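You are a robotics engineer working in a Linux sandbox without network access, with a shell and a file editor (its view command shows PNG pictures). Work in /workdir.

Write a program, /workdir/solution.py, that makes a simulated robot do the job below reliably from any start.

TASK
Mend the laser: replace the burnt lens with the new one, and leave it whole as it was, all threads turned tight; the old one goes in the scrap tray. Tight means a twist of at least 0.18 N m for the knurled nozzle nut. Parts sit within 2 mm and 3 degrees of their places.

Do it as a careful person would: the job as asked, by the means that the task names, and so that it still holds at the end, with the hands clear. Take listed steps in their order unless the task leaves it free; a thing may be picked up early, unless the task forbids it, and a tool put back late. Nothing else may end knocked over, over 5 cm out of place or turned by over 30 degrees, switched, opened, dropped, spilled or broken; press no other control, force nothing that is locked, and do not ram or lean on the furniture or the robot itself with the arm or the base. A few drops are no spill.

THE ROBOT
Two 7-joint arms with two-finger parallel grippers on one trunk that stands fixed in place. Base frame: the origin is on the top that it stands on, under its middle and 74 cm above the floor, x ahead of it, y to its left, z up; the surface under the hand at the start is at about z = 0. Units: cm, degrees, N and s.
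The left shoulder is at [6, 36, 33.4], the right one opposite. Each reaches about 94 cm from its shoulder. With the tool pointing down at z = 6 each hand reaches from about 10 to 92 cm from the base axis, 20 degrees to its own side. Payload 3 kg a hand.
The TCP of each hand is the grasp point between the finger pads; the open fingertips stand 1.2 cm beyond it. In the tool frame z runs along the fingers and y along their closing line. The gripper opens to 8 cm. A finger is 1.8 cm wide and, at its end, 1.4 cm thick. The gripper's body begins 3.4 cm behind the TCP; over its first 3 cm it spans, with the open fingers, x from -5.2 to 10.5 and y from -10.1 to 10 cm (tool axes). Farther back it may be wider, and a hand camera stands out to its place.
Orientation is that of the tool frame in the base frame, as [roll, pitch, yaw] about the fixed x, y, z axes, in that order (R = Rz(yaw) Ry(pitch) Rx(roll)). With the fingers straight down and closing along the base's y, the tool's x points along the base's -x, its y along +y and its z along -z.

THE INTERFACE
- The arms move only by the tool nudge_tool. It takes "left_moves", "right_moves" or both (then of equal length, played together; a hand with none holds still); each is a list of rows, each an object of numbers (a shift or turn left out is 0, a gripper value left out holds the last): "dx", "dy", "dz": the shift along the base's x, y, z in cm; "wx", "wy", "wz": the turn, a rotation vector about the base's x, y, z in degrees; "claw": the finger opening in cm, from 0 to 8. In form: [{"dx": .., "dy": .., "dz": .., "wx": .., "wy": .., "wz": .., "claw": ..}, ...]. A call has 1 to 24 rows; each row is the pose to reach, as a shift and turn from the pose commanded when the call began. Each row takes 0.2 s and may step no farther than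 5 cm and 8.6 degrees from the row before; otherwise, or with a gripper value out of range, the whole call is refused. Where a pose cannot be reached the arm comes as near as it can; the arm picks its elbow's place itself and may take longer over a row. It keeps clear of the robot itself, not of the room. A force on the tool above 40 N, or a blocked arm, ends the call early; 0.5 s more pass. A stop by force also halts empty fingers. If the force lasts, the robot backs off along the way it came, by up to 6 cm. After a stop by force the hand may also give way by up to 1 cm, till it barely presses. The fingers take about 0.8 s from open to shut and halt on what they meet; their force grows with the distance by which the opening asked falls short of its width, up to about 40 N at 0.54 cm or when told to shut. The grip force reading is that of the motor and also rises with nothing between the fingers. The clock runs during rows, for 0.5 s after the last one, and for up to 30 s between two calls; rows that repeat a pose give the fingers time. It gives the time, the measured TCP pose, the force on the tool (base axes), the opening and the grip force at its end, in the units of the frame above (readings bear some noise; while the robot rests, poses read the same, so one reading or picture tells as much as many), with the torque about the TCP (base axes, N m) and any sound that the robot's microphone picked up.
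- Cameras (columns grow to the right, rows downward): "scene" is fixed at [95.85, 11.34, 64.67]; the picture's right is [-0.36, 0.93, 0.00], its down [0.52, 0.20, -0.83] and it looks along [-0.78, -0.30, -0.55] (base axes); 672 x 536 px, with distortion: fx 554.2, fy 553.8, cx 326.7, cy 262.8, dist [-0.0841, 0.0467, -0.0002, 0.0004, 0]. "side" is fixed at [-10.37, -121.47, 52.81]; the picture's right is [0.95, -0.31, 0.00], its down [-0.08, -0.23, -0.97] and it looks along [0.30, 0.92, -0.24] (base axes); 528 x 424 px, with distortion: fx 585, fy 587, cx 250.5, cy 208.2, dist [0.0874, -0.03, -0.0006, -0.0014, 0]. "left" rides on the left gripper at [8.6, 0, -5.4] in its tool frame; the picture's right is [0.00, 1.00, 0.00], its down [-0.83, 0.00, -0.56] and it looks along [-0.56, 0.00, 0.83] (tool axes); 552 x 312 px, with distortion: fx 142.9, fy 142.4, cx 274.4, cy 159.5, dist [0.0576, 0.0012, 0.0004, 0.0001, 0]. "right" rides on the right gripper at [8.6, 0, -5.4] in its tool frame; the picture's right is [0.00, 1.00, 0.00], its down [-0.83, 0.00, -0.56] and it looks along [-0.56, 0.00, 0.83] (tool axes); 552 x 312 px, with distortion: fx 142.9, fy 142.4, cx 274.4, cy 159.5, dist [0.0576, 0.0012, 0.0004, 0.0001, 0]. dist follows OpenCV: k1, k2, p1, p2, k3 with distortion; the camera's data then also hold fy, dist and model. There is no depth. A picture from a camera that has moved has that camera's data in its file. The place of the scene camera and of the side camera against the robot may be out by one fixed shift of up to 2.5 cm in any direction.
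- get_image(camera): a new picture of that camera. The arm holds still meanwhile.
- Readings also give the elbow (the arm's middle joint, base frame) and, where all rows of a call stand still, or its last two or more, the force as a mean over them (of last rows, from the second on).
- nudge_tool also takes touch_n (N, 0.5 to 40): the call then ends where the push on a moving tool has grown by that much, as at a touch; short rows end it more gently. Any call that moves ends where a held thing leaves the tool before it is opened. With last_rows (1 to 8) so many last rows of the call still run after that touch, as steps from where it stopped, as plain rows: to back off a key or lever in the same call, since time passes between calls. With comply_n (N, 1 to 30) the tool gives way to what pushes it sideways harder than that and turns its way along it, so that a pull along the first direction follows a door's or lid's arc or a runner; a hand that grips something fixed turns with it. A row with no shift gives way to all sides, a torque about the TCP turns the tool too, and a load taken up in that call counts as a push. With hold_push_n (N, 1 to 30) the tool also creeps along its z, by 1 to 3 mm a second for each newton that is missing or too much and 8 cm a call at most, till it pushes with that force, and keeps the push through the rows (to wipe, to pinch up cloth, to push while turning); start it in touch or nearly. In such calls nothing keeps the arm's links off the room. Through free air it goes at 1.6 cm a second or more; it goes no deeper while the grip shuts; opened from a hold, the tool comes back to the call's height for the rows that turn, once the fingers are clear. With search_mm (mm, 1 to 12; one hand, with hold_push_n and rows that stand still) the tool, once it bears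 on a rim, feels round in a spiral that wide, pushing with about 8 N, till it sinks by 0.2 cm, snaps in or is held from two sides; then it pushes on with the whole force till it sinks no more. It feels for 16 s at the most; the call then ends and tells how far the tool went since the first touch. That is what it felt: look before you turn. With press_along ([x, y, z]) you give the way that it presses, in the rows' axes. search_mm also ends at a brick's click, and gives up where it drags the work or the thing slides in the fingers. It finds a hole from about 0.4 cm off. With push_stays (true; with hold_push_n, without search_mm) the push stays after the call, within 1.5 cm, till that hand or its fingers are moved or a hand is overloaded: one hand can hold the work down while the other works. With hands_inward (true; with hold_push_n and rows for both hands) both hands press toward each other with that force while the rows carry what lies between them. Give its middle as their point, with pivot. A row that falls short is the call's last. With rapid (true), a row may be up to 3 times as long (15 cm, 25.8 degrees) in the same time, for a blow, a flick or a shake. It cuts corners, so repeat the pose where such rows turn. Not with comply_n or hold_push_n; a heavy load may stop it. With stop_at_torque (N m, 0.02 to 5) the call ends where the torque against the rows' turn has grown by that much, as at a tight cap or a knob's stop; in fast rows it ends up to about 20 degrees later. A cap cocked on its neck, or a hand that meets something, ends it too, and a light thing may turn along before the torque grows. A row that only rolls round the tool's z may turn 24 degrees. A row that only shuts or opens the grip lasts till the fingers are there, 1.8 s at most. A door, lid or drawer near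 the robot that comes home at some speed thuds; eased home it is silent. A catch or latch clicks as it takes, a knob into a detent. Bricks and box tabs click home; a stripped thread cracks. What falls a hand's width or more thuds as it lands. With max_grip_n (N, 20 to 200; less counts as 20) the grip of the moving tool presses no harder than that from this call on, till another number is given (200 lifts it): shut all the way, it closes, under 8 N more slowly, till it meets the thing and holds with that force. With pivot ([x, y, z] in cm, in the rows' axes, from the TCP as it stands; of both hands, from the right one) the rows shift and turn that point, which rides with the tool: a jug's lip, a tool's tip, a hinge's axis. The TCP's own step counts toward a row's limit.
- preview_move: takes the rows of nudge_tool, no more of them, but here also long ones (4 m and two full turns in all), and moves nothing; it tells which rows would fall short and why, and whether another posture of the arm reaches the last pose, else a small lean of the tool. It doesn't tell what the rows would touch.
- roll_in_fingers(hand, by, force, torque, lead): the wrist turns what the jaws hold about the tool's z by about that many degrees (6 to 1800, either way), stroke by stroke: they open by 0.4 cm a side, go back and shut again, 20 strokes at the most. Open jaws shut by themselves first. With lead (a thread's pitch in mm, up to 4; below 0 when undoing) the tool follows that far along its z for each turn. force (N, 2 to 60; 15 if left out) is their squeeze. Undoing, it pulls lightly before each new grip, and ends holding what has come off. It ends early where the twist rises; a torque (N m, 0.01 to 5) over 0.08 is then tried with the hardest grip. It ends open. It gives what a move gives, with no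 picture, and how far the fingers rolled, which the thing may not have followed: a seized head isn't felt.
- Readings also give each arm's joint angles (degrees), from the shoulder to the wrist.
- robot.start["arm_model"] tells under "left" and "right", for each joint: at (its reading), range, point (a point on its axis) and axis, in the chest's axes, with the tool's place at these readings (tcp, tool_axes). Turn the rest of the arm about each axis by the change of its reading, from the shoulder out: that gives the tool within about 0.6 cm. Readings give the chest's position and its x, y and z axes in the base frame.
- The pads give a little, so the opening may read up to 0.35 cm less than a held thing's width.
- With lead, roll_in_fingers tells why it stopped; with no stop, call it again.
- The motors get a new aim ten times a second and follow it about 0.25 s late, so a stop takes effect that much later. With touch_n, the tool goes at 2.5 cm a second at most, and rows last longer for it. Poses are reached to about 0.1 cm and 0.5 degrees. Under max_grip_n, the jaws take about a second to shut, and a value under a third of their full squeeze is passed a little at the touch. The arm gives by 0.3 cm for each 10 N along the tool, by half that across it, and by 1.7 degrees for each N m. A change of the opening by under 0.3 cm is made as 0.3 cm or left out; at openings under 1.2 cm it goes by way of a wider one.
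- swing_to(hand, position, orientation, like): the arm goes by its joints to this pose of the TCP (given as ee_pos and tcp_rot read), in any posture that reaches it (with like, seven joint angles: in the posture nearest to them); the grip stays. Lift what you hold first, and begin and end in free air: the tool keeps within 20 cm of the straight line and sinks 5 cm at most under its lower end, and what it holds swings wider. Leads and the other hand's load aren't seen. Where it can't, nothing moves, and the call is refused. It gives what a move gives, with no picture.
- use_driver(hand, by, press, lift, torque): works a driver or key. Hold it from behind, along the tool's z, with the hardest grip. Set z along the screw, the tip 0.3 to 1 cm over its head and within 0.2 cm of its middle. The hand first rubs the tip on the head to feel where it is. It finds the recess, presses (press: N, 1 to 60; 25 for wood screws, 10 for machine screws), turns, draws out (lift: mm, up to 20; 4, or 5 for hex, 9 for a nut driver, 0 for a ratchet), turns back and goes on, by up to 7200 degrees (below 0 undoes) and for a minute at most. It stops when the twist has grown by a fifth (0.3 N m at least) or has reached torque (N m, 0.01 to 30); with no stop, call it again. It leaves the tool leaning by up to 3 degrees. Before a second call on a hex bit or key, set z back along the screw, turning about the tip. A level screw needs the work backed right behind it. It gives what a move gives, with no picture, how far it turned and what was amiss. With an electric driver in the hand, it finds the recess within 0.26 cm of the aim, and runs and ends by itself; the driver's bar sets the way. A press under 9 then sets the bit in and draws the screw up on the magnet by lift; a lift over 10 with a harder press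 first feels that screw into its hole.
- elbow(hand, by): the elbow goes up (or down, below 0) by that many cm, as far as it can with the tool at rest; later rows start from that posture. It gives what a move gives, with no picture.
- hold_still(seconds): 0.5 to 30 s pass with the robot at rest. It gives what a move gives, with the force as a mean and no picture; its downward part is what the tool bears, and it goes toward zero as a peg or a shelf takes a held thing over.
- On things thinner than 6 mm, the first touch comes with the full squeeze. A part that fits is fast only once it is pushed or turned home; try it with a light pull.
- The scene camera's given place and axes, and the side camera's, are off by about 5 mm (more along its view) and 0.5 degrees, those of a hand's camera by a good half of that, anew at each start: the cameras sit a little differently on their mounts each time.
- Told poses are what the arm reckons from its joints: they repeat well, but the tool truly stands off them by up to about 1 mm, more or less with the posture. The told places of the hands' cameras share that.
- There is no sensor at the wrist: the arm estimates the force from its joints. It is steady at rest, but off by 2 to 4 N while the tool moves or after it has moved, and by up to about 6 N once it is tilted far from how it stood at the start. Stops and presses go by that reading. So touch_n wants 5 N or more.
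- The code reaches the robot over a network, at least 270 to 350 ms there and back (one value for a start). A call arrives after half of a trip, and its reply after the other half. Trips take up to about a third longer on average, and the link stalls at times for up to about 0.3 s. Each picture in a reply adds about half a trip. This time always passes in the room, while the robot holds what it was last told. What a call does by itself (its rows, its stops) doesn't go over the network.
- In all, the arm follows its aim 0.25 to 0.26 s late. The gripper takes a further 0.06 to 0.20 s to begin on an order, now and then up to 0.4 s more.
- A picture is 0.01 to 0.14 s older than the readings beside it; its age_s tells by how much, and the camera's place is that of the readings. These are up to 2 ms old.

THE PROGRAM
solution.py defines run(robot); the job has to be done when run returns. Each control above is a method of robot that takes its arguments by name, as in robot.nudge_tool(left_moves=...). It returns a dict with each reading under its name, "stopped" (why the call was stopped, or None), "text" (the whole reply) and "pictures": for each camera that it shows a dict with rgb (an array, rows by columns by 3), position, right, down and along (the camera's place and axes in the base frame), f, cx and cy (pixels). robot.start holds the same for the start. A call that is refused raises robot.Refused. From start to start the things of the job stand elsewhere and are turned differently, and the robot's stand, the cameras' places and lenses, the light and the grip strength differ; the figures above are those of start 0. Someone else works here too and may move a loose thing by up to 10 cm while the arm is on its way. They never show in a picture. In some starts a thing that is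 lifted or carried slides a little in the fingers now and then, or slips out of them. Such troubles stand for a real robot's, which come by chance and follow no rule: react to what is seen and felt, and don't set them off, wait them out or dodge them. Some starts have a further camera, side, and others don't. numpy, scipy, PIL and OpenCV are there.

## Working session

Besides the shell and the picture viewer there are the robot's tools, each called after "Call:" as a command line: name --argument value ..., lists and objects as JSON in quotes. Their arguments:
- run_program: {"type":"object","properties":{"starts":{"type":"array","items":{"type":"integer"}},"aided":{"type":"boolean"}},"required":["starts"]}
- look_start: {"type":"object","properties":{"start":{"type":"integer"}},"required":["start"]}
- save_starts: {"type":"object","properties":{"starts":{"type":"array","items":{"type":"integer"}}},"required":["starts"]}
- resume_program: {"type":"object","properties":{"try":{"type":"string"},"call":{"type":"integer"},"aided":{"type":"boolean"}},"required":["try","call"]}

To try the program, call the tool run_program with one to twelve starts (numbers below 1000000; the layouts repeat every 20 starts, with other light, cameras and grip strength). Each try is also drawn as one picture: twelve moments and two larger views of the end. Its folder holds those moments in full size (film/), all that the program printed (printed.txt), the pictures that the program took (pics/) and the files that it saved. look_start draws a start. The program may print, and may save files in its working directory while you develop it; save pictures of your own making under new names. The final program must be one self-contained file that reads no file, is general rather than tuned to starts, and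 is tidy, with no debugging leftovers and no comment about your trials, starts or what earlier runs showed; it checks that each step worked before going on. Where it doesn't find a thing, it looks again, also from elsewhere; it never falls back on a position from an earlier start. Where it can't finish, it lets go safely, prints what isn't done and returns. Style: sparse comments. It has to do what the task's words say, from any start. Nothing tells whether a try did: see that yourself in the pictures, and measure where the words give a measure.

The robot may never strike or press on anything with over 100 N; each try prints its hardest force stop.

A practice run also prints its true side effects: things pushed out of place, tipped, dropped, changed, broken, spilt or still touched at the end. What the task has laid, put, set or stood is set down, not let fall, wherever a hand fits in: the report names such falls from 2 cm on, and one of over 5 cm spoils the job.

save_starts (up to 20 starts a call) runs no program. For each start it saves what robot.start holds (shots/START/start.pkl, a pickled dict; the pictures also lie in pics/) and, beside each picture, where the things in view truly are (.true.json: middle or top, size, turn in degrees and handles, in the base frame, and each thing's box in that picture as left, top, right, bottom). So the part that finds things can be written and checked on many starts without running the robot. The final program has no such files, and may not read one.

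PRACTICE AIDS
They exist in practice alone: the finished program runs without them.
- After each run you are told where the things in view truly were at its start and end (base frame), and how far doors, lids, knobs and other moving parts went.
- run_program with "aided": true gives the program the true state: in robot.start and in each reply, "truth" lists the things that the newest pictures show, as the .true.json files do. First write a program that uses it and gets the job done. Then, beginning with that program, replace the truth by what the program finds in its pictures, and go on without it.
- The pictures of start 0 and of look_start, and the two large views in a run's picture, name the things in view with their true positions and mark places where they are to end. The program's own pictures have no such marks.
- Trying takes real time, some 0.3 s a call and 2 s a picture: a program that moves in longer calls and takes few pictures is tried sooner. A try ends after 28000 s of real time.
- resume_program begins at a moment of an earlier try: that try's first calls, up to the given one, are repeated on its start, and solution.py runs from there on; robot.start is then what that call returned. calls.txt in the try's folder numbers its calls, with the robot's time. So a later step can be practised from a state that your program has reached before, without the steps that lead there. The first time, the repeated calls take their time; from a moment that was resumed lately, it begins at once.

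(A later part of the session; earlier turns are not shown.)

```bash
cd /workdir; sed -n 400,790p src/f_job.py; cat src/z_debug.py
```

```text
            self.note_fitted([part])
            return
        self.hunt(part)
        error = inv(seat) @ part.pose
        threaded = part.kind is NUT and error[2, 3] < THREAD_DEPTH + 0.3
        if norm(error[:2, 3]) < 0.3 and tilt_of(error) < 6 and (threaded or abs(error[2, 3]) < 0.3):
            self.note_fitted([part])

    def grip(self, part, least_width):
        arm = self.arm
        arm.close()
        if not least_width < arm.opening < part.kind.width + 0.25:
            raise Mishap(f"the fingers missed the {part.name}")
        self.note_held(part)

    def note_held(self, part):
        arm, kind = self.arm, part.kind
        arm.part, arm.held, arm.width = part, inv(arm.tool) @ part.pose, arm.opening
        if kind.round and arm.holds_squarely():
            waist = apply(arm.held, (0, 0, kind.waist)) * (1, 0, 1)
            arm.held = pose(waist, (0, 180 - righting_lean(arm.held), 0)) @ pose((0, 0, -kind.waist))

    def head_grip(self, part):
        """The tool's pose at a fitted part: across the head, clear of the studs, for lens and ring."""
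        across = 0 if part.kind in (NUT, PLATE) else 90
        point = apply(self.head @ part.place, (0, 0, part.kind.grip_z))
        if part.kind is NUT:
            point[2] = ABOVE_NOZZLE
        return self.handiest(point, yaw_of(self.head) + across + np.array([0, 180]))

    def descend_onto(self, goal):
        arm = self.arm
        arm.move(backed(goal, 0.5), 0.5, touch_n=8)
        arm.move(goal, 0.15, touch_n=6)
        arm.settle(goal, 0.08)

    def approach_fitted(self, part):
        goal = self.head_grip(part)
        self.map_room()
        self.arm.spread(NUT_OPENING if part.kind is NUT else part.kind.width + 1.2)
        self.travel(raised(goal, part.pose[2, 3] + part.kind.height + 3.2 - goal[2, 3]))
        self.descend_onto(goal)

    def take_out(self, part):
        arm = self.arm
        self.approach_fitted(part)
        if part.kind is NUT:
            self.unscrew(part)
        else:
            self.grip(part, part.kind.width - 0.35)
        part.fitted = False
        arm.move(raised(arm.tool, part.entry + (0.3 if part.kind is NUT else 1.8)), 0.4, touch_n=15)

    def unscrew(self, nut):
        arm = self.arm
        for rise in np.arange(1, 20) * PITCH * arm.STROKE / 360:
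            arm.regrip(1, ABOVE_NOZZLE)
            arm.stroke(arm.STROKE)
            if rise > 0.9 * THREAD_DEPTH:
                nut.pose = raised(self.head @ nut.place, THREAD_DEPTH)
                self.note_held(nut)
                if arm.pulls_free(1.0):
                    return
        raise GiveUp("a nut does not come off")

    def grips(self, part):
        """Ways to take a loose part, as (cost, tool pose, width); the cheapest set it upright."""
        kind, axis, waist = part.kind, part.pose[:3, 2], part.waist()
        body = apply(part.pose, skin(kind.solids, 0.5))
        habit = yaw_of(self.head) + 90 if kind.round else yaw_of(part.pose)
        for lean in (0, -12, MIN_LEAN, 12, 25, 40, 55):
            for yaw in np.arange(0, 360, 10) + (habit if tilt_of(part.pose) < 5 else yaw_of(part.pose)):
                T = tool_pose(waist, yaw, lean)
                width, needed = kind.width, righting_lean(inv(T) @ part.pose)
                cost = 0.08 * abs(needed - np.clip(needed, MIN_LEAN, 60)) + 3 * (abs(needed) > 5)
                skew, depth = abs(T[:3, 1] @ axis), (kind.grip_z - kind.waist) * abs(T[:3, 2] @ axis)
                if skew > 0.25 and kind.round:
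                    width, cost = 2 * abs((body - waist) @ T[:3, 1]).max(), 14
                elif skew > 0.9:
                    # A plate that stands on edge is pinched by its upper edge.
                    T[:3, 3] = body[body[:, 2] > body[:, 2].max() - 0.4].mean(0)
                    width, cost, depth = 1.8, 14, 0.25
                elif skew > 0.25:
                    continue
                cost += 0.01 * abs(lean) + 0.002 * abs(wrap(2 * (yaw - habit))) + 2 * skew
                T = T @ pose((0, 0, -depth))
                lift = max(0.2 - apply(T, self.hand_points(width))[:, 2].min(), 0)
                for shallower in (0, 0.5) if waist[2] > 2.8 or depth + lift < 0.6 else (0,):
                    grip = raised(T, lift) @ pose((0, 0, -shallower))
                    hand = PALM + HAND_CAMERA + ([] if kind.round else fingers(width + 0.6))
                    passing = np.vstack([apply(inv(backed(grip, dz)), body) for dz in range(6)])
                    if min(solid.distance(passing).min() for solid in hand) > 0.15:
                        yield cost + 2 * shallower, grip, width

    def plan_pick(self, part):
        """A clear, reachable grip and the opening for it, or None."""
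        self.map_room(part)
        options = []
        for cost, T, width in self.grips(part):
            cost += self.awkwardness(T) + 4 * sum(alike(T, other) for other in part.grips_tried)
            if cost == np.inf:
                continue
            way = [backed(T, dz) for dz in (0, 1.5, 3, 5, 8)] + [raised(T, 3)]
            palm = min(self.room.clearance(apply(on_way, HAND_SKIN)) for on_way in way)
            for opening in (width + 1.5, width + 0.6) if palm > 0.25 else ():
                points = skin(fingers(opening), 0.6)
                tips = min(self.room.clearance(apply(on_way, points)) for on_way in way)
                if tips > 0.1:
                    options.append((cost - min(palm, 2.5) - 1.5 * min(tips, 1) - opening + width, T, opening))
        return self.first_reachable(options, 4)

    def pick_up(self, part):
        arm, kind = self.arm, part.kind
        for looked_again in (False, True):
            plan = self.plan_pick(part)
            if plan is None:
                return False
            goal, opening = plan
            part.grips_tried.append(goal)
            expected = part.pose
            top = apply(expected, skin(kind.solids))[:, 2].max()
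            arm.spread(opening)
            self.travel(backed(goal, top + 2.8 - goal[2, 3]))
            if not part.stands() or self.follow(part) or looked_again:
                break
            self.hunt(part)
        self.descend_onto(part.pose @ inv(expected) @ goal)
        self.grip(part, kind.width - 0.35 if part.stands() else 0.5)
        part.grips_tried.clear()
        arm.move(raised(arm.tool, 3), 0.5, touch_n=15)
        return True

    # ---- putting things down

    def setting_pose(self, lean):
        """The tool's pose that sets its load down at the origin, and how far the load then falls."""
        arm = self.arm
        T = tool_pose((0, 0, 0), 0, lean)
        load = apply(T @ arm.held, skin(arm.part.kind.solids, 0.5))[:, 2].min()
        lowest = min(apply(T, self.hand_points(arm.opening))[:, 2].min(), load)
        waist = apply(T @ arm.held, (0, 0, arm.part.kind.waist))
        return pose((-waist[0], -waist[1], -lowest)) @ T, load - lowest

    def plan_spot(self, part, arms, lean):
        """A tool pose that sets the held part on bare table, where arms can take it again."""
        arm, steep = self.arm, lean > 45
        setting = self.setting_pose(lean)[0]
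        spots = grid(np.arange(10, 58, 2), np.arange(-44, 45, 2), 0)
        spots = spots[self.room.clearance(spots[:, None] + circle(1.5, 0.5, 8)) > 2]
        cost = norm((spots - arm.tool[:3, 3])[:, :2], axis=1) + 3 * np.maximum(19 - norm(spots, axis=1), 0)
        for a in arms:
            cost += 6 * np.maximum((40 if steep else 35) - a.radius(spots), 0)
            cost += 6 * np.maximum(a.radius(spots) - 68, 0)
            cost += 3 * np.maximum(28 - self.other(a).radius(spots), 0)
        for thing in (self.lens, self.tray):
            if thing is not part and not thing.fitted:
                apart = norm(spots - thing.pose[:3, 3], axis=1)
                cost += 3 * np.maximum((15 if part is self.plate else 10) - apart, 0)
        axis = (setting @ arm.held)[:3, 2]
        topples, next_grip = axis[2] < 0.8, tool_pose((0, 0, part.kind.grip_z), 0)
        if topples:
            next_grip = tool_pose((0, 0, 1.9), np.degrees(np.arctan2(-axis[1], -axis[0])), MIN_LEAN)
        points = np.r_[apply(setting, self.hand_points(part.kind.width + 1.5))[::2],
                       apply(next_grip, self.hand_points(8))[::3]]
        options = []
        for yaw in yaw_of(arm.tool) + np.arange(-180, 180, 20):
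            inward = abs(wrap(yaw - np.array([arm.bearing(spot) for spot in spots])))
            some = np.nonzero((inward < 60) | (not steep))[0]
            some = some[np.argsort(cost[some])[:150]]
            room = self.room.clearance(spots[some, None] + apply(upright((0, 0, 0), yaw), points), wary=True)
            for i, clear in zip(some[room > 1.0], room[room > 1.0]):
                spot = upright(spots[i], yaw)
                T = spot @ setting
                turn = 0.3 * inward[i] if steep else 0.08 * abs(arm.wrist_turn(T)[0])
                awkward = self.awkwardness(T) + (min(self.awkwardness(spot @ next_grip), 5) if topples else 0)
                options.append((cost[i] - 6 * min(clear, 2.8) + turn + 6 * awkward, T))
        return self.first_reachable(options, 3, 12)

    def set_down(self, part, goal, opening):
        arm = self.arm
        arm.move(raised(goal, 1.5), 0.5, touch_n=8)
        if arm.lower(goal, beyond=0.6) > 1.3:
            raise Mishap(f"something is under the {part.name}")
        part.pose = arm.tool @ arm.held
        arm.open(opening)
        arm.move(raised(arm.tool, max(part.kind.height - part.kind.grip_z + 2.5, 4.5)), 1.5)

    def park(self, part, arms=None):
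        """Set the held part on the table, leaning to right it; tells whether it then stands."""
        arm = self.arm
        self.map_room(part)
        lean = present = righting_lean(inv(arm.tool))
        if arm.holds_squarely():
            lean = np.clip(righting_lean(arm.held), MIN_LEAN, 66)
            while lean > 45 and self.setting_pose(lean)[1] > 0.9:
                lean -= 2
        plan = (self.plan_spot(part, arms or [arm], lean) or self.plan_spot(part, [arm], min(lean, 44))
                or self.plan_spot(part, [arm], present))
        if plan is None:
            raise GiveUp(f"there is no room to set the {part.name} down")
        level = tilt_of(plan[0] @ arm.held) < 3 and arm.holds_squarely()
        self.travel(raised(plan[0], 3))
        self.set_down(part, plan[0], part.kind.width + 1.5)
        if level:
            part.pose = upright(part.pose[:3, 3] * (1, 1, 0), yaw_of(part.pose))
        if not (level and self.follow(part) or self.examine(part, part.waist())):
            self.hunt(part)
        return tilt_of(part.pose) < 10

    def scrap(self, part):
        carrier = min(self.arms, key=lambda arm: abs(arm.radius(self.tray.pose[:3, 3]) - 58))
        if part.fitted and carrier.radius(self.head[:3, 3]) < 32:
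            self.take(part, self.main)
            self.park(part, self.arms)
            return False
        self.use(carrier)
        self.hunt_tray()
        return self.take(part, carrier) and self.discard(part)

    def plan_discard(self):
        arm = self.arm
        self.map_room(self.burnt)
        points = self.hand_points(BURNT.width + 0.7)
        options = []
        for lean in (0, 12, -12):
            for yaw in yaw_of(self.tray.pose) + np.arange(0, 360, 15):
                for shift in grid((-1.5, 0, 1.5), (-1.5, 0, 1.5), TRAY_FLOOR):
                    T = upright(apply(self.tray.pose, shift), yaw) @ pose(turn=(0, lean, 0)) @ inv(arm.held)
                    T = raised(T, 2.6 * np.sin(np.radians(abs(lean))))
                    room = self.room.clearance(apply(raised(T, 1.2), points))
                    if room > 0.4:
                        turn = abs(arm.wrist_turn(T)[0])
                        options.append((0.15 * abs(lean) + 0.6 * self.awkwardness(T) - 2 * room
                                        + 0.2 * norm(shift) + 0.003 * turn, T))
        plan = self.first_reachable(options, 4)
        if plan is None:
            raise Mishap("there is no clear way into the scrap tray")
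        return plan[0]

    def discard(self, part):
        arm, tray = self.arm, self.tray
        if tilt_of(arm.held) < 155 or not arm.holds_squarely():
            self.park(part)
            return False
        for _ in range(4):
            goal, expected = self.plan_discard(), tray.pose
            self.travel(raised(goal, 4))
            if not self.find_tray([self.look()]):
                self.park(part)
                self.hunt_tray()
                return False
            if norm((tray.pose - expected)[:3, 3]) < 1.0:
                break
        else:
            raise Mishap("the scrap tray keeps being elsewhere")
        self.set_down(part, goal, part.kind.width + 0.7)
        part.pose = upright(np.r_[part.pose[:2, 3], TRAY_FLOOR])
        if not self.follow(part):
            self.hunt(part)
        x, y, z = apply(inv(tray.pose), part.waist())
        return abs(x) < 4 and abs(y) < 5 and z < 2

    # ---- rebuilding

    def install(self, part):
        arm = self.arm
        if not arm.holds_upright():
            self.park(part)
            return False
        place = self.head @ part.place
        if part.kind.round:
            place = upright(place[:3, 3], yaw_of(arm.tool if part.kind is NUT else self.head_grip(part)))
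        if arm.wrist_turn(place @ inv(arm.held))[1] < 15:
            place = place @ upright((0, 0, 0), 180)
        rest = THREAD_DEPTH if part.kind is NUT else 0.0
        self.map_room(part)
        self.travel(raised(place @ inv(arm.held), part.entry + 1.8))
        if part.kind is NUT:
            arm.roll(arm.wind_up_angle(-1))
            place = upright(place[:3, 3], yaw_of(arm.tool))
        for attempt in range(3):
            self.measure_grip(part)
            if not arm.holds_upright():
                self.park(part)
                return False
            goal = tool_pose((place @ inv(arm.held))[:3, 3], yaw_of(place @ inv(arm.held)))
            arm.settle(raised(goal, part.entry + 0.3))
            gap = arm.lower(raised(goal, rest))
            if gap > 0.22:
                gap = arm.feel_in(raised(goal, rest), 2 + attempt)
                gap = arm.lower(raised(arm.tool, -gap)) if gap > 0.22 else gap
            if gap <= 0.22:
                break
            arm.move(raised(goal, part.entry + 1.8), 0.5)
        else:
            raise Mishap(f"the {part.name} does not go into its place")
        if part.kind is NUT:
            self.screw_on(part)
        else:
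            arm.open(part.kind.width + 1.0)
        self.note_fitted([part])
        arm.move(raised(arm.tool, part.kind.height - part.kind.grip_z + 3.2), 1.0)
        if part.kind is NUT:
            arm.roll(arm.wrist_turn(self.head_grip(part))[0])
        if not self.is_seated(part, self.look()):
            raise Mishap(f"the {part.name} does not sit right")
        return True

    def screw_on(self, nut):
        arm = self.arm
        for _ in range(3):
            arm.nudge([{"dz": -0.1}])
            start = arm.tool
            arm.stroke(-arm.STROKE)
            if not arm.pulls_free(0.5):
                break
            arm.roll(arm.wind_up_angle(-1))
            arm.lower(start)
        else:
            raise Mishap("the nut's thread does not catch")
        arm.open(NUT_OPENING)
        self.note_fitted([nut])
        arm.settle(tool_pose(self.head_grip(nut)[:3, 3], yaw_of(arm.tool)), 0.06)
        idle = []
        for _ in range(int(360 * THREAD_DEPTH / PITCH / arm.STROKE) - 1):
            arm.regrip(-1, ABOVE_NOZZLE)
            idle.append(arm.twist())
            arm.stroke(-arm.STROKE, stop_at_torque=3 * TIGHT)
            idle.append(arm.twist())
        nut.idle_twist = np.median(idle)
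        self.tighten(nut)

    def tighten(self, nut):
        """Turn on in short steps until the nut keeps withstanding the twist as the pads creep round it."""
        arm, withstood = self.arm, []
        for _ in range(5):
            arm.regrip(-1, ABOVE_NOZZLE)
            for _ in range(int(arm.STROKE / 20)):
                arm.stroke(-20, step=11)
                withstood.append(arm.twist() - nut.idle_twist >= TIGHT)
                if sum(withstood[-7:]) >= 3:
                    arm.open(NUT_OPENING)
                    return
        raise GiveUp("a nut does not come tight")

    def finish(self, nut):
        """The first nut is tried again, since the second may have eased it."""
        if not nut.fitted:
            self.refit(nut)
            return False
        self.approach_fitted(nut)
        self.tighten(nut)
        self.arm.move(raised(self.arm.tool, 7), 1.5)
        self.arm.roll(self.arm.wrist_turn(self.head_grip(nut))[0])
        view = self.look()
        for part in self.nuts + [self.plate]:
            if not self.is_seated(part, view):
                raise GiveUp(f"the {part.name} does not sit right")
        return True

    def let_go(self):
        arm = self.arm
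        if arm.holding():
            with suppress(Mishap, GiveUp):
                self.park(arm.part)
        still_held, arm.part = arm.holding(), None
        if still_held:
            arm.slide(raised(arm.tool, 1.3 - arm.tool[2, 3]), 0.5, touch_n=8)
        arm.open(min(arm.opening + 0.7, 8))
        arm.slide(raised(arm.tool, 4), 2.0)
        with suppress(Mishap):
            self.withdraw()


def run(robot):
    job = Job(robot)
    steps = job.steps()
    try:
        while steps:
            job.persist(*steps[0][1:])
            del steps[0]
        print("The lens is replaced and the head is whole and tight.")
    except (GiveUp, robot.Refused) as trouble:
        print(f"Stopped: {trouble}. Not done: " + "; ".join(step[0] for step in steps))
    with suppress(robot.Refused):
        job.let_go()


# ======== development wrapper
import pickle, time, traceback, sys
np.set_printoptions(precision=2, suppress=True, linewidth=200)
LOG = open('log.txt', 'w'); CALLS = open('calls.pkl', 'wb'); STATE = {'n': 0, 'truth': None, 'clock': 0, 'k': 0}
def log(*a):
    print(f"[{STATE['clock']:.0f}|{STATE['k']}]", *a, file=LOG, flush=True)
def where():
    f = sys._getframe(2); out = []
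    while f and len(out) < 3:
        if f.f_code.co_name not in ('nudge', 'slide', 'fly', 'call', '_call', 'g', '<lambda>'): out.append(f.f_code.co_name)
        f = f.f_back
    return '<'.join(out)
_c0 = Arm.call
def _call(self, name, **kw):
    w = where(); before = (self.tool, self.reading('joint angles'))
    try: _c0(self, name, **kw)
    finally:
        pickle.dump((self.side, name, kw, before, self.tool, self.reading('joint angles'), self.reading('elbow'), self.stopped), CALLS); CALLS.flush()
        STATE['k'] += 1
        r = self.readings; STATE['clock'] = r['clock']; T = self.tool
        extra = [l for l in r['text'].split('\n') if not l.startswith(('left_', 'right_', 'left j', 'right j', 'chest', 'clock', 'stopped', 'head pan', 'stops so far'))]
        log('  ', self.side[0], w, T[:3, 3], 'yaw %.1f tilt %.1f' % (wrap(yaw_of(T)), 180 - tilt_of(T)), 'F', self.reading('contact_force'), 'Tz', self.reading('wrist_torque')[2], 'w', self.opening, 'g', self.reading('gripper_force'), 'q1,3,7', *[round(self.reading('joint angles')[i]) for i in (0, 2, 6)], 'el', np.round(self.reading('elbow')).astype(int), (self.stopped or '').split('; the commanded')[0][:110], extra or '')
Arm.call = _call
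_cf = Arm.can_follow
def can_follow(self, w):
    ok = _cf(self, w); STATE['k'] += 1
    log('   preview', self.side[0], w[-1][:3, 3], 'yaw %.0f tilt %.0f' % (wrap(yaw_of(w[-1])), 180 - tilt_of(w[-1])), ok); return ok
Arm.can_follow = can_follow
def look(self):
    reply = self.robot.get_image(camera=self.side); STATE['k'] += 1
    p = reply['pictures'][self.side]; STATE['n'] += 1; STATE['truth'] = reply.get('truth')
    pickle.dump(dict(picture=p, tool=self.tool, mount=self.camera.mount.copy(), side=self.side, parts=[(q.pose, q.fitted) for q in STATE['job'].parts], tag=STATE.get('tag'), opening=self.opening, error=self.camera.error, table=self.camera.table, held=self.held, truth=reply.get('truth'), part=self.part and self.part.name, where=where(), head=STATE['job'].head), open(f"v{STATE['n']:03d}.pkl", 'wb'))
    self.learn_bias(np.array(p['position']))
    T = camera_pose(p) @ inv(self.camera.mount)
    log('look', STATE['n'], where(), 'lag', T[:3, 3] - self.tool[:3, 3], *[f'true held {apply(inv(T), c)} tilt {ti}' for c, _, ti in (tru(self.part.name) if self.part else []) if norm(apply(inv(T), c)) < 4])
    return View(p, self.camera, self.opening)
Arm.look = look
def tru(name):
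    key = {'nozzle nut': 'knurled nozzle nut', 'new lens': 'lens'}.get(name, name)
    return [(t['centre'], t['yaw'], t['tilt']) for t in (STATE['truth'] or []) if t['name'] == key and 'centre' in t] or ''
_fit = fit
def fit(views, pieces, start, *a, **k):
    f = _fit(views, pieces, start, *a, **k); d = inv(start) @ f.pose; w = where()
    if not w.startswith(('attempt', '<listcomp><follow', 'follow')):
        log('   fit', w, 'at', (f.pose @ pieces[0][1])[:3, 3], 'd', d[:3, 3], turn_between(np.eye(4), d), 'support %.2f' % f.support, *(['cam', views[0].camera.error] if k.get('calibrate') else []))
    return f
_fl = fit_lying
def fit_lying(views, kind, centre, things):
    f = _fl(views, kind, centre, things); log('   lying', centre, '->', apply(f.pose, (0, 0, kind.height / 2)), 'tilt %.0f support %.2f' % (tilt_of(f.pose), f.support)); return f
_search = search
def search(*a, **k):
    T, s = _search(*a, **k); log('   search', T[:3, 3], 'yaw %.0f score %.2f' % (yaw_of(T), s)); return T, s
def spy(name):
    f = getattr(Job, name)
    def g(self, *a, **k):
        part = next((x for x in a if isinstance(x, Part)), None); nm = part.name if part else ''
        if name in ('take', 'recover', 'hunt', 'relay'): log('==', name, nm)
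        t = time.process_time(); r = f(self, *a, **k)
        if name in ('measure_grip', 'follow', 'is_seated', 'examine'):
            log('->', name, nm, r, *(['held', self.arm.held[:3, 3], 'tilt %.1f' % (180 - tilt_of(self.arm.held))] if name == 'measure_grip' else [part.pose[:3, 3]] if part.pose is not None else []), tru(nm))
        if name.startswith('plan'): log('->', name, nm, r is not None, 'cpu %.1f' % (time.process_time() - t))
        return r
    setattr(Job, name, g)
for n_ in ('take', 'recover', 'hunt', 'measure_grip', 'follow', 'examine', 'is_seated', 'plan_pick', 'plan_spot', 'plan_discard'): spy(n_)
_init = Job.__init__
def init(self, robot): _init(self, robot); STATE['job'] = self
Job.__init__ = init
_print = print
def print(*a, **k):
    if 'file' not in k: log('!!', *a)
    _print(*a, **k)
```

```bash
cd /workdir; cat /tmp/c.sh; ls runs | tail -15; cat runs/027_start104/printed.txt | tail -5; grep -n "take new lens" runs/027_start104/log.txt; tail -n 130 runs/027_start104/log.txt | cut -c1-170
```

```text
#!/bin/bash
# run, first call, last call, width
awk -v a=$2 -v b=$3 '{s=$1; sub(/.*\|/,"",s); sub(/\].*/,"",s); if (s+0>=a && s+0<=b) print}' /workdir/runs/$1/log.txt | grep -v 'preview.*False\|straighten\|ghten<tr\|\] look \|settle<\|<genexpr>\|roll<swivel\|travel<overviews\|preview' | sed -e 's/ Tz [-0-9.]*//' -e 's/ g [0-9.]* / /' -e 's/(the readings are from.*//' -e 's/stopped in row/row/' -e 's/the force on the tool//' -e 's/ el \[[^]]*\]//' -e 's/^\[[0-9]*|/[/' -e 's/  */ /g' -e 's/ q1,3,7 [-0-9]* [-0-9]* [-0-9]*//' -e 's/ changed by as much as was asked/ touch/' -e 's/ (left hand)//' -e 's/ (right hand)//' | cut -c1-${4:-200}
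026_start114
026_start115
026_start118
027_start100
027_start101
027_start104
027_start106
027_start108
027_start109
027_start111
027_start114
027_start115
027_start118
028_start4
029_start4
Trying again: the burnt lens slipped.
(dropped by the harness)
Trying again: the burnt lens slipped.
Trying again: the left hand fell short.
Stopped: there is no room to set the new lens down. Not done: fit the new lens; fit the pressure ring; fit the gas nozzle; fit the nozzle nut; fit the nozzle nut; check the nuts
623:[1098|527] == take new lens
687:[1172|583] == take new lens
[1215|791]    preview r [ 51.91 -44.51  13.71] yaw -100 tilt 40 False
[1215|792]    preview r [ 54.4  -40.34  13.71] yaw -40 tilt 40 False
[1215|793]    preview r [ 43.74 -44.45  13.71] yaw -120 tilt 40 False
[1215|794]    preview r [34.09 22.51 13.71] yaw 80 tilt 40 False
[1215|795]    preview r [ 47.74 -44.45  13.71] yaw -120 tilt 40 False
[1215|796]    preview r [ 37.91 -34.51  13.71] yaw -100 tilt 40 False
[1215|797]    preview r [ 53.74 -40.45  13.71] yaw -120 tilt 40 False
[1215|798]    preview r [10.09  6.51 13.71] yaw 80 tilt 40 False
[1215|799]    preview r [ 9.51 11.82 13.71] yaw -160 tilt 40 False
[1215|799] -> plan_spot new lens False cpu 11.1
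[1215|800]    preview r [ 42.49 -37.82  13.71] yaw 20 tilt 40 False
[1215|801]    preview r [ 40.4  -43.67  13.71] yaw 40 tilt 40 False
[1215|802]    preview r [ 44.4  -41.67  13.71] yaw 40 tilt 40 False
[1215|803]    preview r [ 42.49 -36.18  13.71] yaw -20 tilt 40 False
[1215|804]    preview r [ 40.52 -44.    13.71] yaw -0 tilt 40 False
[1215|805]    preview r [ 40.09 -43.49  13.71] yaw 80 tilt 40 False
[1215|806]    preview r [ 46.49 -37.82  13.71] yaw 20 tilt 40 False
[1215|807]    preview r [ 42.49 -40.18  13.71] yaw -20 tilt 40 False
[1215|808]    preview r [ 42.26 -34.45  13.71] yaw -60 tilt 40 False
[1215|809]    preview r [ 46.49 -36.18  13.71] yaw -20 tilt 40 False
[1215|810]    preview r [ 44.52 -44.    13.71] yaw -0 tilt 40 False
[1215|811]    preview r [ 42.26 -38.45  13.71] yaw -60 tilt 40 False
[1215|812]    preview r [ 48.4  -43.67  13.71] yaw 40 tilt 40 False
[1215|813]    preview r [ 40.4  -44.34  13.71] yaw -40 tilt 40 False
[1215|814]    preview r [ 46.49 -40.18  13.71] yaw -20 tilt 40 False
[1215|815]    preview r [ 50.49 -39.82  13.71] yaw 20 tilt 40 False
[1215|816]    preview r [ 46.26 -34.45  13.71] yaw -60 tilt 40 False
[1215|817]    preview r [ 41.91 -39.49  13.71] yaw 100 tilt 40 False
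[1215|818]    preview r [ 41.91 -36.51  13.71] yaw -100 tilt 40 False
[1215|819]    preview r [ 39.91 -35.49  13.71] yaw 100 tilt 40 False
[1215|820]    preview r [ 44.4  -44.34  13.71] yaw -40 tilt 40 False
[1215|821]    preview r [ 48.52 -44.    13.71] yaw -0 tilt 40 False
[1215|822]    preview r [ 40.09 -44.51  13.71] yaw -80 tilt 40 False
[1215|823]    preview r [ 50.49 -36.18  13.71] yaw -20 tilt 40 False
[1215|824]    preview r [ 46.26 -38.45  13.71] yaw -60 tilt 40 False
[1215|825]    preview r [ 52.4  -43.67  13.71] yaw 40 tilt 40 False
[1215|826]    preview r [ 41.91 -40.51  13.71] yaw -100 tilt 40 False
[1215|827]    preview r [ 50.49 -40.18  13.71] yaw -20 tilt 40 False
[1215|828]    preview r [ 45.91 -36.51  13.71] yaw -100 tilt 40 False
[1215|829]    preview r [ 50.26 -34.45  13.71] yaw -60 tilt 40 False
[1215|830]    preview r [ 44.09 -44.51  13.71] yaw -80 tilt 40 False
[1215|831]    preview r [ 48.4  -44.34  13.71] yaw -40 tilt 40 False
[1215|832]    preview r [ 50.26 -38.45  13.71] yaw -60 tilt 40 False
[1215|833]    preview r [ 45.91 -40.51  13.71] yaw -100 tilt 40 False
[1215|834]    preview r [ 38.49 -34.18  13.71] yaw -20 tilt 40 False
[1215|835]    preview r [ 52.49 -44.18  13.71] yaw -20 tilt 40 False
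[1215|836]    preview r [ 40.09 -30.51  13.71] yaw -80 tilt 40 False
[1215|837]    preview r [ 48.09 -44.51  13.71] yaw -80 tilt 40 False
[1215|838]    preview r [ 49.91 -36.51  13.71] yaw -100 tilt 40 False
[1215|839]    preview r [ 52.26 -42.45  13.71] yaw -60 tilt 40 False
[1215|840]    preview r [34.4  24.33 13.71] yaw 40 tilt 40 False
[1215|841]    preview r [ 43.91 -43.49  13.71] yaw 100 tilt 40 False
[1215|842]    preview r [ 49.91 -40.51  13.71] yaw -100 tilt 40 False
[1215|843]    preview r [ 38.26 -34.45  13.71] yaw -60 tilt 40 False
[1215|844]    preview r [ 39.74 -44.45  13.71] yaw -120 tilt 40 False
[1215|845]    preview r [ 54.09 -38.51  13.71] yaw -80 tilt 40 False
[1215|846]    preview r [ 54.4  -36.34  13.71] yaw -40 tilt 40 False
[1215|847]    preview r [ 51.91 -44.51  13.71] yaw -100 tilt 40 False
[1215|848]    preview r [ 54.4  -40.34  13.71] yaw -40 tilt 40 False
[1215|849]    preview r [ 43.74 -44.45  13.71] yaw -120 tilt 40 False
[1215|850]    preview r [34.09 22.51 13.71] yaw 80 tilt 40 False
[1215|851]    preview r [ 47.74 -44.45  13.71] yaw -120 tilt 40 False
[1215|852]    preview r [ 37.91 -34.51  13.71] yaw -100 tilt 40 False
[1215|853]    preview r [ 53.74 -40.45  13.71] yaw -120 tilt 40 False
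[1215|854]    preview r [10.09  6.51 13.71] yaw 80 tilt 40 False
[1215|855]    preview r [ 9.51 11.82 13.71] yaw -160 tilt 40 False
[1215|855] -> plan_spot new lens False cpu 11.1
[1215|856]    preview r [ 42.49 -37.82  13.71] yaw 20 tilt 40 False
[1215|857]    preview r [ 40.4  -43.67  13.71] yaw 40 tilt 40 False
[1215|858]    preview r [ 44.4  -41.67  13.71] yaw 40 tilt 40 False
[1215|859]    preview r [ 42.49 -36.18  13.71] yaw -20 tilt 40 False
[1215|860]    preview r [ 40.52 -44.    13.71] yaw -0 tilt 40 False
[1215|861]    preview r [ 40.09 -43.49  13.71] yaw 80 tilt 40 False
[1215|862]    preview r [ 46.49 -37.82  13.71] yaw 20 tilt 40 False
[1215|863]    preview r [ 42.49 -40.18  13.71] yaw -20 tilt 40 False
[1215|864]    preview r [ 42.26 -34.45  13.71] yaw -60 tilt 40 False
[1215|865]    preview r [ 46.49 -36.18  13.71] yaw -20 tilt 40 False
[1215|866]    preview r [ 44.52 -44.    13.71] yaw -0 tilt 40 False
[1215|867]    preview r [ 42.26 -38.45  13.71] yaw -60 tilt 40 False
[1215|868]    preview r [ 48.4  -43.67  13.71] yaw 40 tilt 40 False
[1215|869]    preview r [ 40.4  -44.34  13.71] yaw -40 tilt 40 False
[1215|870]    preview r [ 46.49 -40.18  13.71] yaw -20 tilt 40 False
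[1215|871]    preview r [ 50.49 -39.82  13.71] yaw 20 tilt 40 False
[1215|872]    preview r [ 46.26 -34.45  13.71] yaw -60 tilt 40 False
[1215|873]    preview r [ 41.91 -39.49  13.71] yaw 100 tilt 40 False
[1215|874]    preview r [ 41.91 -36.51  13.71] yaw -100 tilt 40 False
[1215|875]    preview r [ 39.91 -35.49  13.71] yaw 100 tilt 40 False
[1215|876]    preview r [ 44.4  -44.34  13.71] yaw -40 tilt 40 False
[1215|877]    preview r [ 48.52 -44.    13.71] yaw -0 tilt 40 False
[1215|878]    preview r [ 40.09 -44.51  13.71] yaw -80 tilt 40 False
[1215|879]    preview r [ 50.49 -36.18  13.71] yaw -20 tilt 40 False
[1215|880]    preview r [ 46.26 -38.45  13.71] yaw -60 tilt 40 False
[1215|881]    preview r [ 52.4  -43.67  13.71] yaw 40 tilt 40 False
[1215|882]    preview r [ 41.91 -40.51  13.71] yaw -100 tilt 40 False
[1215|883]    preview r [ 50.49 -40.18  13.71] yaw -20 tilt 40 False
[1215|884]    preview r [ 45.91 -36.51  13.71] yaw -100 tilt 40 False
[1215|885]    preview r [ 50.26 -34.45  13.71] yaw -60 tilt 40 False
[1215|886]    preview r [ 44.09 -44.51  13.71] yaw -80 tilt 40 False
[1215|887]    preview r [ 48.4  -44.34  13.71] yaw -40 tilt 40 False
[1215|888]    preview r [ 50.26 -38.45  13.71] yaw -60 tilt 40 False
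[1215|889]    preview r [ 45.91 -40.51  13.71] yaw -100 tilt 40 False
[1215|890]    preview r [ 38.49 -34.18  13.71] yaw -20 tilt 40 False
[1215|891]    preview r [ 52.49 -44.18  13.71] yaw -20 tilt 40 False
[1215|892]    preview r [ 40.09 -30.51  13.71] yaw -80 tilt 40 False
[1215|893]    preview r [ 48.09 -44.51  13.71] yaw -80 tilt 40 False
[1215|894]    preview r [ 49.91 -36.51  13.71] yaw -100 tilt 40 False
[1215|895]    preview r [ 52.26 -42.45  13.71] yaw -60 tilt 40 False
[1215|896]    preview r [34.4  24.33 13.71] yaw 40 tilt 40 False
[1215|897]    preview r [ 43.91 -43.49  13.71] yaw 100 tilt 40 False
[1215|898]    preview r [ 49.91 -40.51  13.71] yaw -100 tilt 40 False
[1215|899]    preview r [ 38.26 -34.45  13.71] yaw -60 tilt 40 False
[1215|900]    preview r [ 39.74 -44.45  13.71] yaw -120 tilt 40 False
[1215|901]    preview r [ 54.09 -38.51  13.71] yaw -80 tilt 40 False
[1215|902]    preview r [ 54.4  -36.34  13.71] yaw -40 tilt 40 False
[1215|903]    preview r [ 51.91 -44.51  13.71] yaw -100 tilt 40 False
[1215|904]    preview r [ 54.4  -40.34  13.71] yaw -40 tilt 40 False
[1215|905]    preview r [ 43.74 -44.45  13.71] yaw -120 tilt 40 False
[1215|906]    preview r [34.09 22.51 13.71] yaw 80 tilt 40 False
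[1215|907]    preview r [ 47.74 -44.45  13.71] yaw -120 tilt 40 False
[1215|908]    preview r [ 37.91 -34.51  13.71] yaw -100 tilt 40 False
[1215|909]    preview r [ 53.74 -40.45  13.71] yaw -120 tilt 40 False
[1215|910]    preview r [10.09  6.51 13.71] yaw 80 tilt 40 False
[1215|911]    preview r [ 9.51 11.82 13.71] yaw -160 tilt 40 False
[1215|911] -> plan_spot new lens False cpu 11.8
[1399|912]    r let_go<run<<module> [  5.03 -19.87   1.69] yaw 39.9 tilt 39.9 F [0.6, -1.0, 0.3] Tz -0.04 w 5.11 g 33.5 q1,3,7 61 16 1 el [ 12 -21  62] stopped in row 8 (
[1401|913]    r open<let_go<run [  5.02 -19.87   1.69] yaw 39.9 tilt 39.9 F [0.3, -1.1, -0.4] Tz -0.04 w 5.83 g 0.2 q1,3,7 61 16 1 el [ 12 -21  62]  
[1404|914]    r let_go<run<<module> [  4.96 -19.85   5.67] yaw 39.9 tilt 39.9 F [0.8, -1.4, -1.2] Tz -0.17 w 5.83 g 0.1 q1,3,7 95 -18 4 el [  8 -27  65]  
[1405|915]    r move<travel<withdraw [  4.96 -19.85   5.66] yaw 39.9 tilt 39.9 F [0.8, -1.5, -1.2] Tz -0.17 w 5.83 g 0.1 q1,3,7 95 -18 4 el [  8 -27  65]  ['right hand ou
[1406|916]    r move<travel<withdraw [  4.99 -19.86   5.75] yaw 39.9 tilt 39.9 F [0.5, -1.7, -1.2] Tz -0.17 w 5.83 g 0.1 q1,3,7 95 -18 4 el [  8 -27  65]  ['right hand ou
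[1406|917]    preview r [ -3.01 -19.86   9.75] yaw 40 tilt 40 False
```

```bash
cd /workdir; cat x8.py; cat x9.py; cat /tmp/p1.py
```

```text
_nudge = Arm.nudge
DROP = {'rng': None, 'n': 0, 'last': {}}
def nudge(self, rows, **options):
    if DROP['rng'] is None: DROP['rng'] = np.random.default_rng(int(abs(self.tool[0, 3] * 1e4 + self.tool[1, 3] * 1e6)) + 1)
    rng = DROP['rng']; w = where()
    if self.part and self.holding() and 'travel' in w and len(rows) > 3 and DROP['n'] < 5 and DROP['last'].get(id(self.part), 0) < 2:
        if rng.random() < (0.13 if self.part.kind is not NUT else 0.2):
            k = int(rng.integers(0, len(rows) - 2)); DROP['n'] += 1; DROP['last'][id(self.part)] = DROP['last'].get(id(self.part), 0) + 1
            rows = rows[:k] + [{**r, 'claw': self.opening + 1.0} for r in rows[k:k + 3]]
            log('!! INJECT', self.part.name); _print('(dropped by the harness)')
    _nudge(self, rows, **options)
Arm.nudge = nudge


def run(robot):
    import re
    job = Job(robot); out = open('probe.txt', 'w')
    def why(arm, way):
        poses = [arm.tool]
        for T in way: poses += arm.line(T, 15, poses[-1], 60)
        t = robot.preview_move(**{f"{arm.side}_moves": arm.rows(poses[0], poses[1:25])})['text']
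        if 'fall short' not in t: return 'ok'
        m = re.search(r'joint [0-9, ]+', t)
        return 'B' if 'body' in t else 'j' + m.group(0)[6:].replace(' ', '') if m else t[:40]
    left, right = job.arms
    job.arm = left; job.withdraw(); job.arm = right
    for p in ((4.7, -20.3), (15.6, -23.1)):
        _print(p)
        for lean in (25, 40, 55):
            row = []
            for off in range(-70, 41, 10):
                yaw = right.bearing(p) + off; T = tool_pose((*p, 1.7), yaw, lean)
                far = pose(np.r_[20 * (np.array(p) - right.base) / right.radius(p) * (1, .3) + (10, 0), 20]) @ T
                W, b = right.wrist_at(T)
                row.append(f"{yaw:.0f}:{why(right, [far, backed(T, 3), T])}/{np.hypot(right.radius(W[:3, 3]), W[2, 3] - 33.4):.0f}")
            _print(' R', lean, *row)
    job.withdraw(); job.arm = left
    p = (4.7, -20.3)
    for lean in (0, -12, -22, -35):
        row = []
        for yaw in range(-170, -69, 15):
            T = tool_pose((*p, 1.7), yaw, lean); far = pose((20, 0, 20)) @ T
            row.append(f"{yaw}:{why(left, [far, backed(T, 3), T])}/{left.wrist_at(T)[1]:.0f}")
        _print(' L', lean, *row)
import sys,pickle,glob,time
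src=''.join(open(f).read() for f in sorted(glob.glob('/workdir/src/[a-f]_*.py'))); exec(src)
np.set_printoptions(precision=1,suppress=True,linewidth=200)
class R:
    class Refused(Exception): pass
def put(arm,T):
    j=list(arm.reading('joint angles')); turn,_=arm.wrist_turn(T)
    j[6]+=arm.wrist_sign*(turn-wrap(arm.bearing(T[:3,3])-arm.bearing(arm.tool[:3,3])))
    arm.readings[arm.side+'_joint angles']=j; arm.readings[arm.side+'_ee_pos']=T[:3,3].copy(); arm.readings[arm.side+'_tcp_rot']=Rotation.from_matrix(T[:3,:3]).as_euler('xyz',degrees=True)
def reach(self,way):
    for T in way[-2:]:
        W,b=self.wrist_at(T); sp=np.hypot(self.radius(W[:3,3]),W[2,3]-33.4)
        if not 21<sp<70 or b<-30 or b>175: return False
    return True
Arm.can_follow=reach
def make(run):
    s=int(run.split('start')[1])%20; r=R(); r.start=pickle.load(open(f'/workdir/shots/{s}/start.pkl','rb')); job=Job(r)
    cams={}
    for n in range(1,9):
        d=pickle.load(open(f'/workdir/runs/{run}/v{n:03d}.pkl','rb'))
        cam=Camera(d['mount']); cam.error=np.array(d['error']); cam.table=d['table']; job.room.note(View(d['picture'],cam,d['opening']))
    d=pickle.load(open(f'/workdir/runs/{run}/v012.pkl','rb')); job.head=d['head']
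    for p,(T,f) in zip(job.parts,d['parts']): p.pose,p.fitted=T,f
    job.note_fitted(job.parts[:5]); job.lens.pose=job.lens.pose if job.lens.pose is not None else upright((20,-60,0)); job.tray.pose=job.tray.pose if job.tray.pose is not None else job.head@pose((0,30,0))
    job.main=job.arm=min(job.arms,key=lambda arm: abs(arm.radius(job.head[:3,3])-50)); return job
def lay(kind,xy,tilt,yaw):
    T=upright((0,0,0),yaw)@pose(turn=(0,tilt,0))@pose((0,0,-kind.waist)); z=apply(T,skin(kind.solids,.5))[:,2].min()
    return pose((xy[0],xy[1],-z))@T
def settle(part):
    T=part.pose; t=tilt_of(T); k=part.kind; a=T[:3,2]; yaw=np.degrees(np.arctan2(a[1],a[0]))
    if t<(30 if k is NUT else 55): return upright(part.waist()*(1,1,0),yaw_of(T))
    return lay(k,part.waist(),112 if k is PLATE else 44 if t<60 else 90 if t<125 else 180,yaw)
def trial(job,part,verbose):
    hist=[]
    for it in range(6):
        if tilt_of(part.pose)<1 and it: return it,hist
        main=job.main; helper=job.other(main); plan=None
        for arm in (helper,main) if helper.radius(part.waist())<19 else (main,helper):
            job.arm=arm; arm.part=None; put(arm,tool_pose(arm.within_reach(part.waist()+(0,0,12)),arm.bearing(part.waist())))
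            plan=job.plan_pick(part)
            if plan: break
        if not plan: return 'nopick',hist+[(part.waist(),round(tilt_of(part.pose)))]
        T=plan[0]; put(arm,T); sq=abs(T[:3,1]@part.pose[:3,2])<=.25
        arm.readings[arm.side+'_grip_width']=part.kind.width-.1 if sq else 1.6; job.note_held(part); put(arm,raised(T,3))
        out={}
        def travel(g): put(arm,g)
        def set_down(p,g,o): out['T']=g; put(arm,g); p.pose=g@arm.held; out['t']=tilt_of(p.pose); p.pose=settle(p)
        job.travel=travel; job.set_down=set_down; job.follow=lambda p:True; job.examine=lambda *a:True
        w=part.waist(); t0=tilt_of(part.pose)
        try: job.park(part,job.arms if arm is helper else None)
        except GiveUp: return 'nospot',hist
        hist.append(f"{arm.side[0]}({w[0]:.0f},{w[1]:.0f}) t{t0:.0f} pick{righting_lean(inv(T)):.0f}{'' if sq else 'X'} set{righting_lean(inv(out['T'])):.0f}>{out['t']:.0f}")
    return 'loop',hist
if __name__=='__main__':
    rng=np.random.default_rng(int(sys.argv[1])); res=[]
    for run in sys.argv[3:]:
        job=make(run); out=[]
        for i in range(int(sys.argv[2])):
            part=[job.nuts[0],job.nuts[0],job.ring,job.plate][i%4]; job.note_fitted(job.parts[:5]); job.lens.pose=job.lens.pose if job.lens.pose is not None else upright((20,-60,0)); job.tray.pose=job.tray.pose if job.tray.pose is not None else job.head@pose((0,30,0))
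            if part is job.ring: job.plate.pose=None
            tilt=rng.choice(part.kind.tilts[1:]); job.map_room(part)
            while True:
                a=rng.uniform(0,6.28); xy=job.head[:2,3]+rng.uniform(8,20)*np.array([np.cos(a),np.sin(a)])
                yaw=rng.uniform(0,360); T=lay(part.kind,xy,tilt,yaw); P=apply(T,skin(part.kind.solids))
                if job.room.clearance(P)>.3 and norm(xy)>9: break
            part.pose,part.fitted=T,False; saved=job.plate.pose
            if part is job.ring: job.plate.pose=upright((30,-60,0))
            r,h=trial(job,part,0); out.append(r); res.append(r)
            if isinstance(r,str) or r>3: print('  ',run,'head',job.head[:2,3],part.name,'yaw',round(yaw),r,h)
        print(run,out,flush=True)
```

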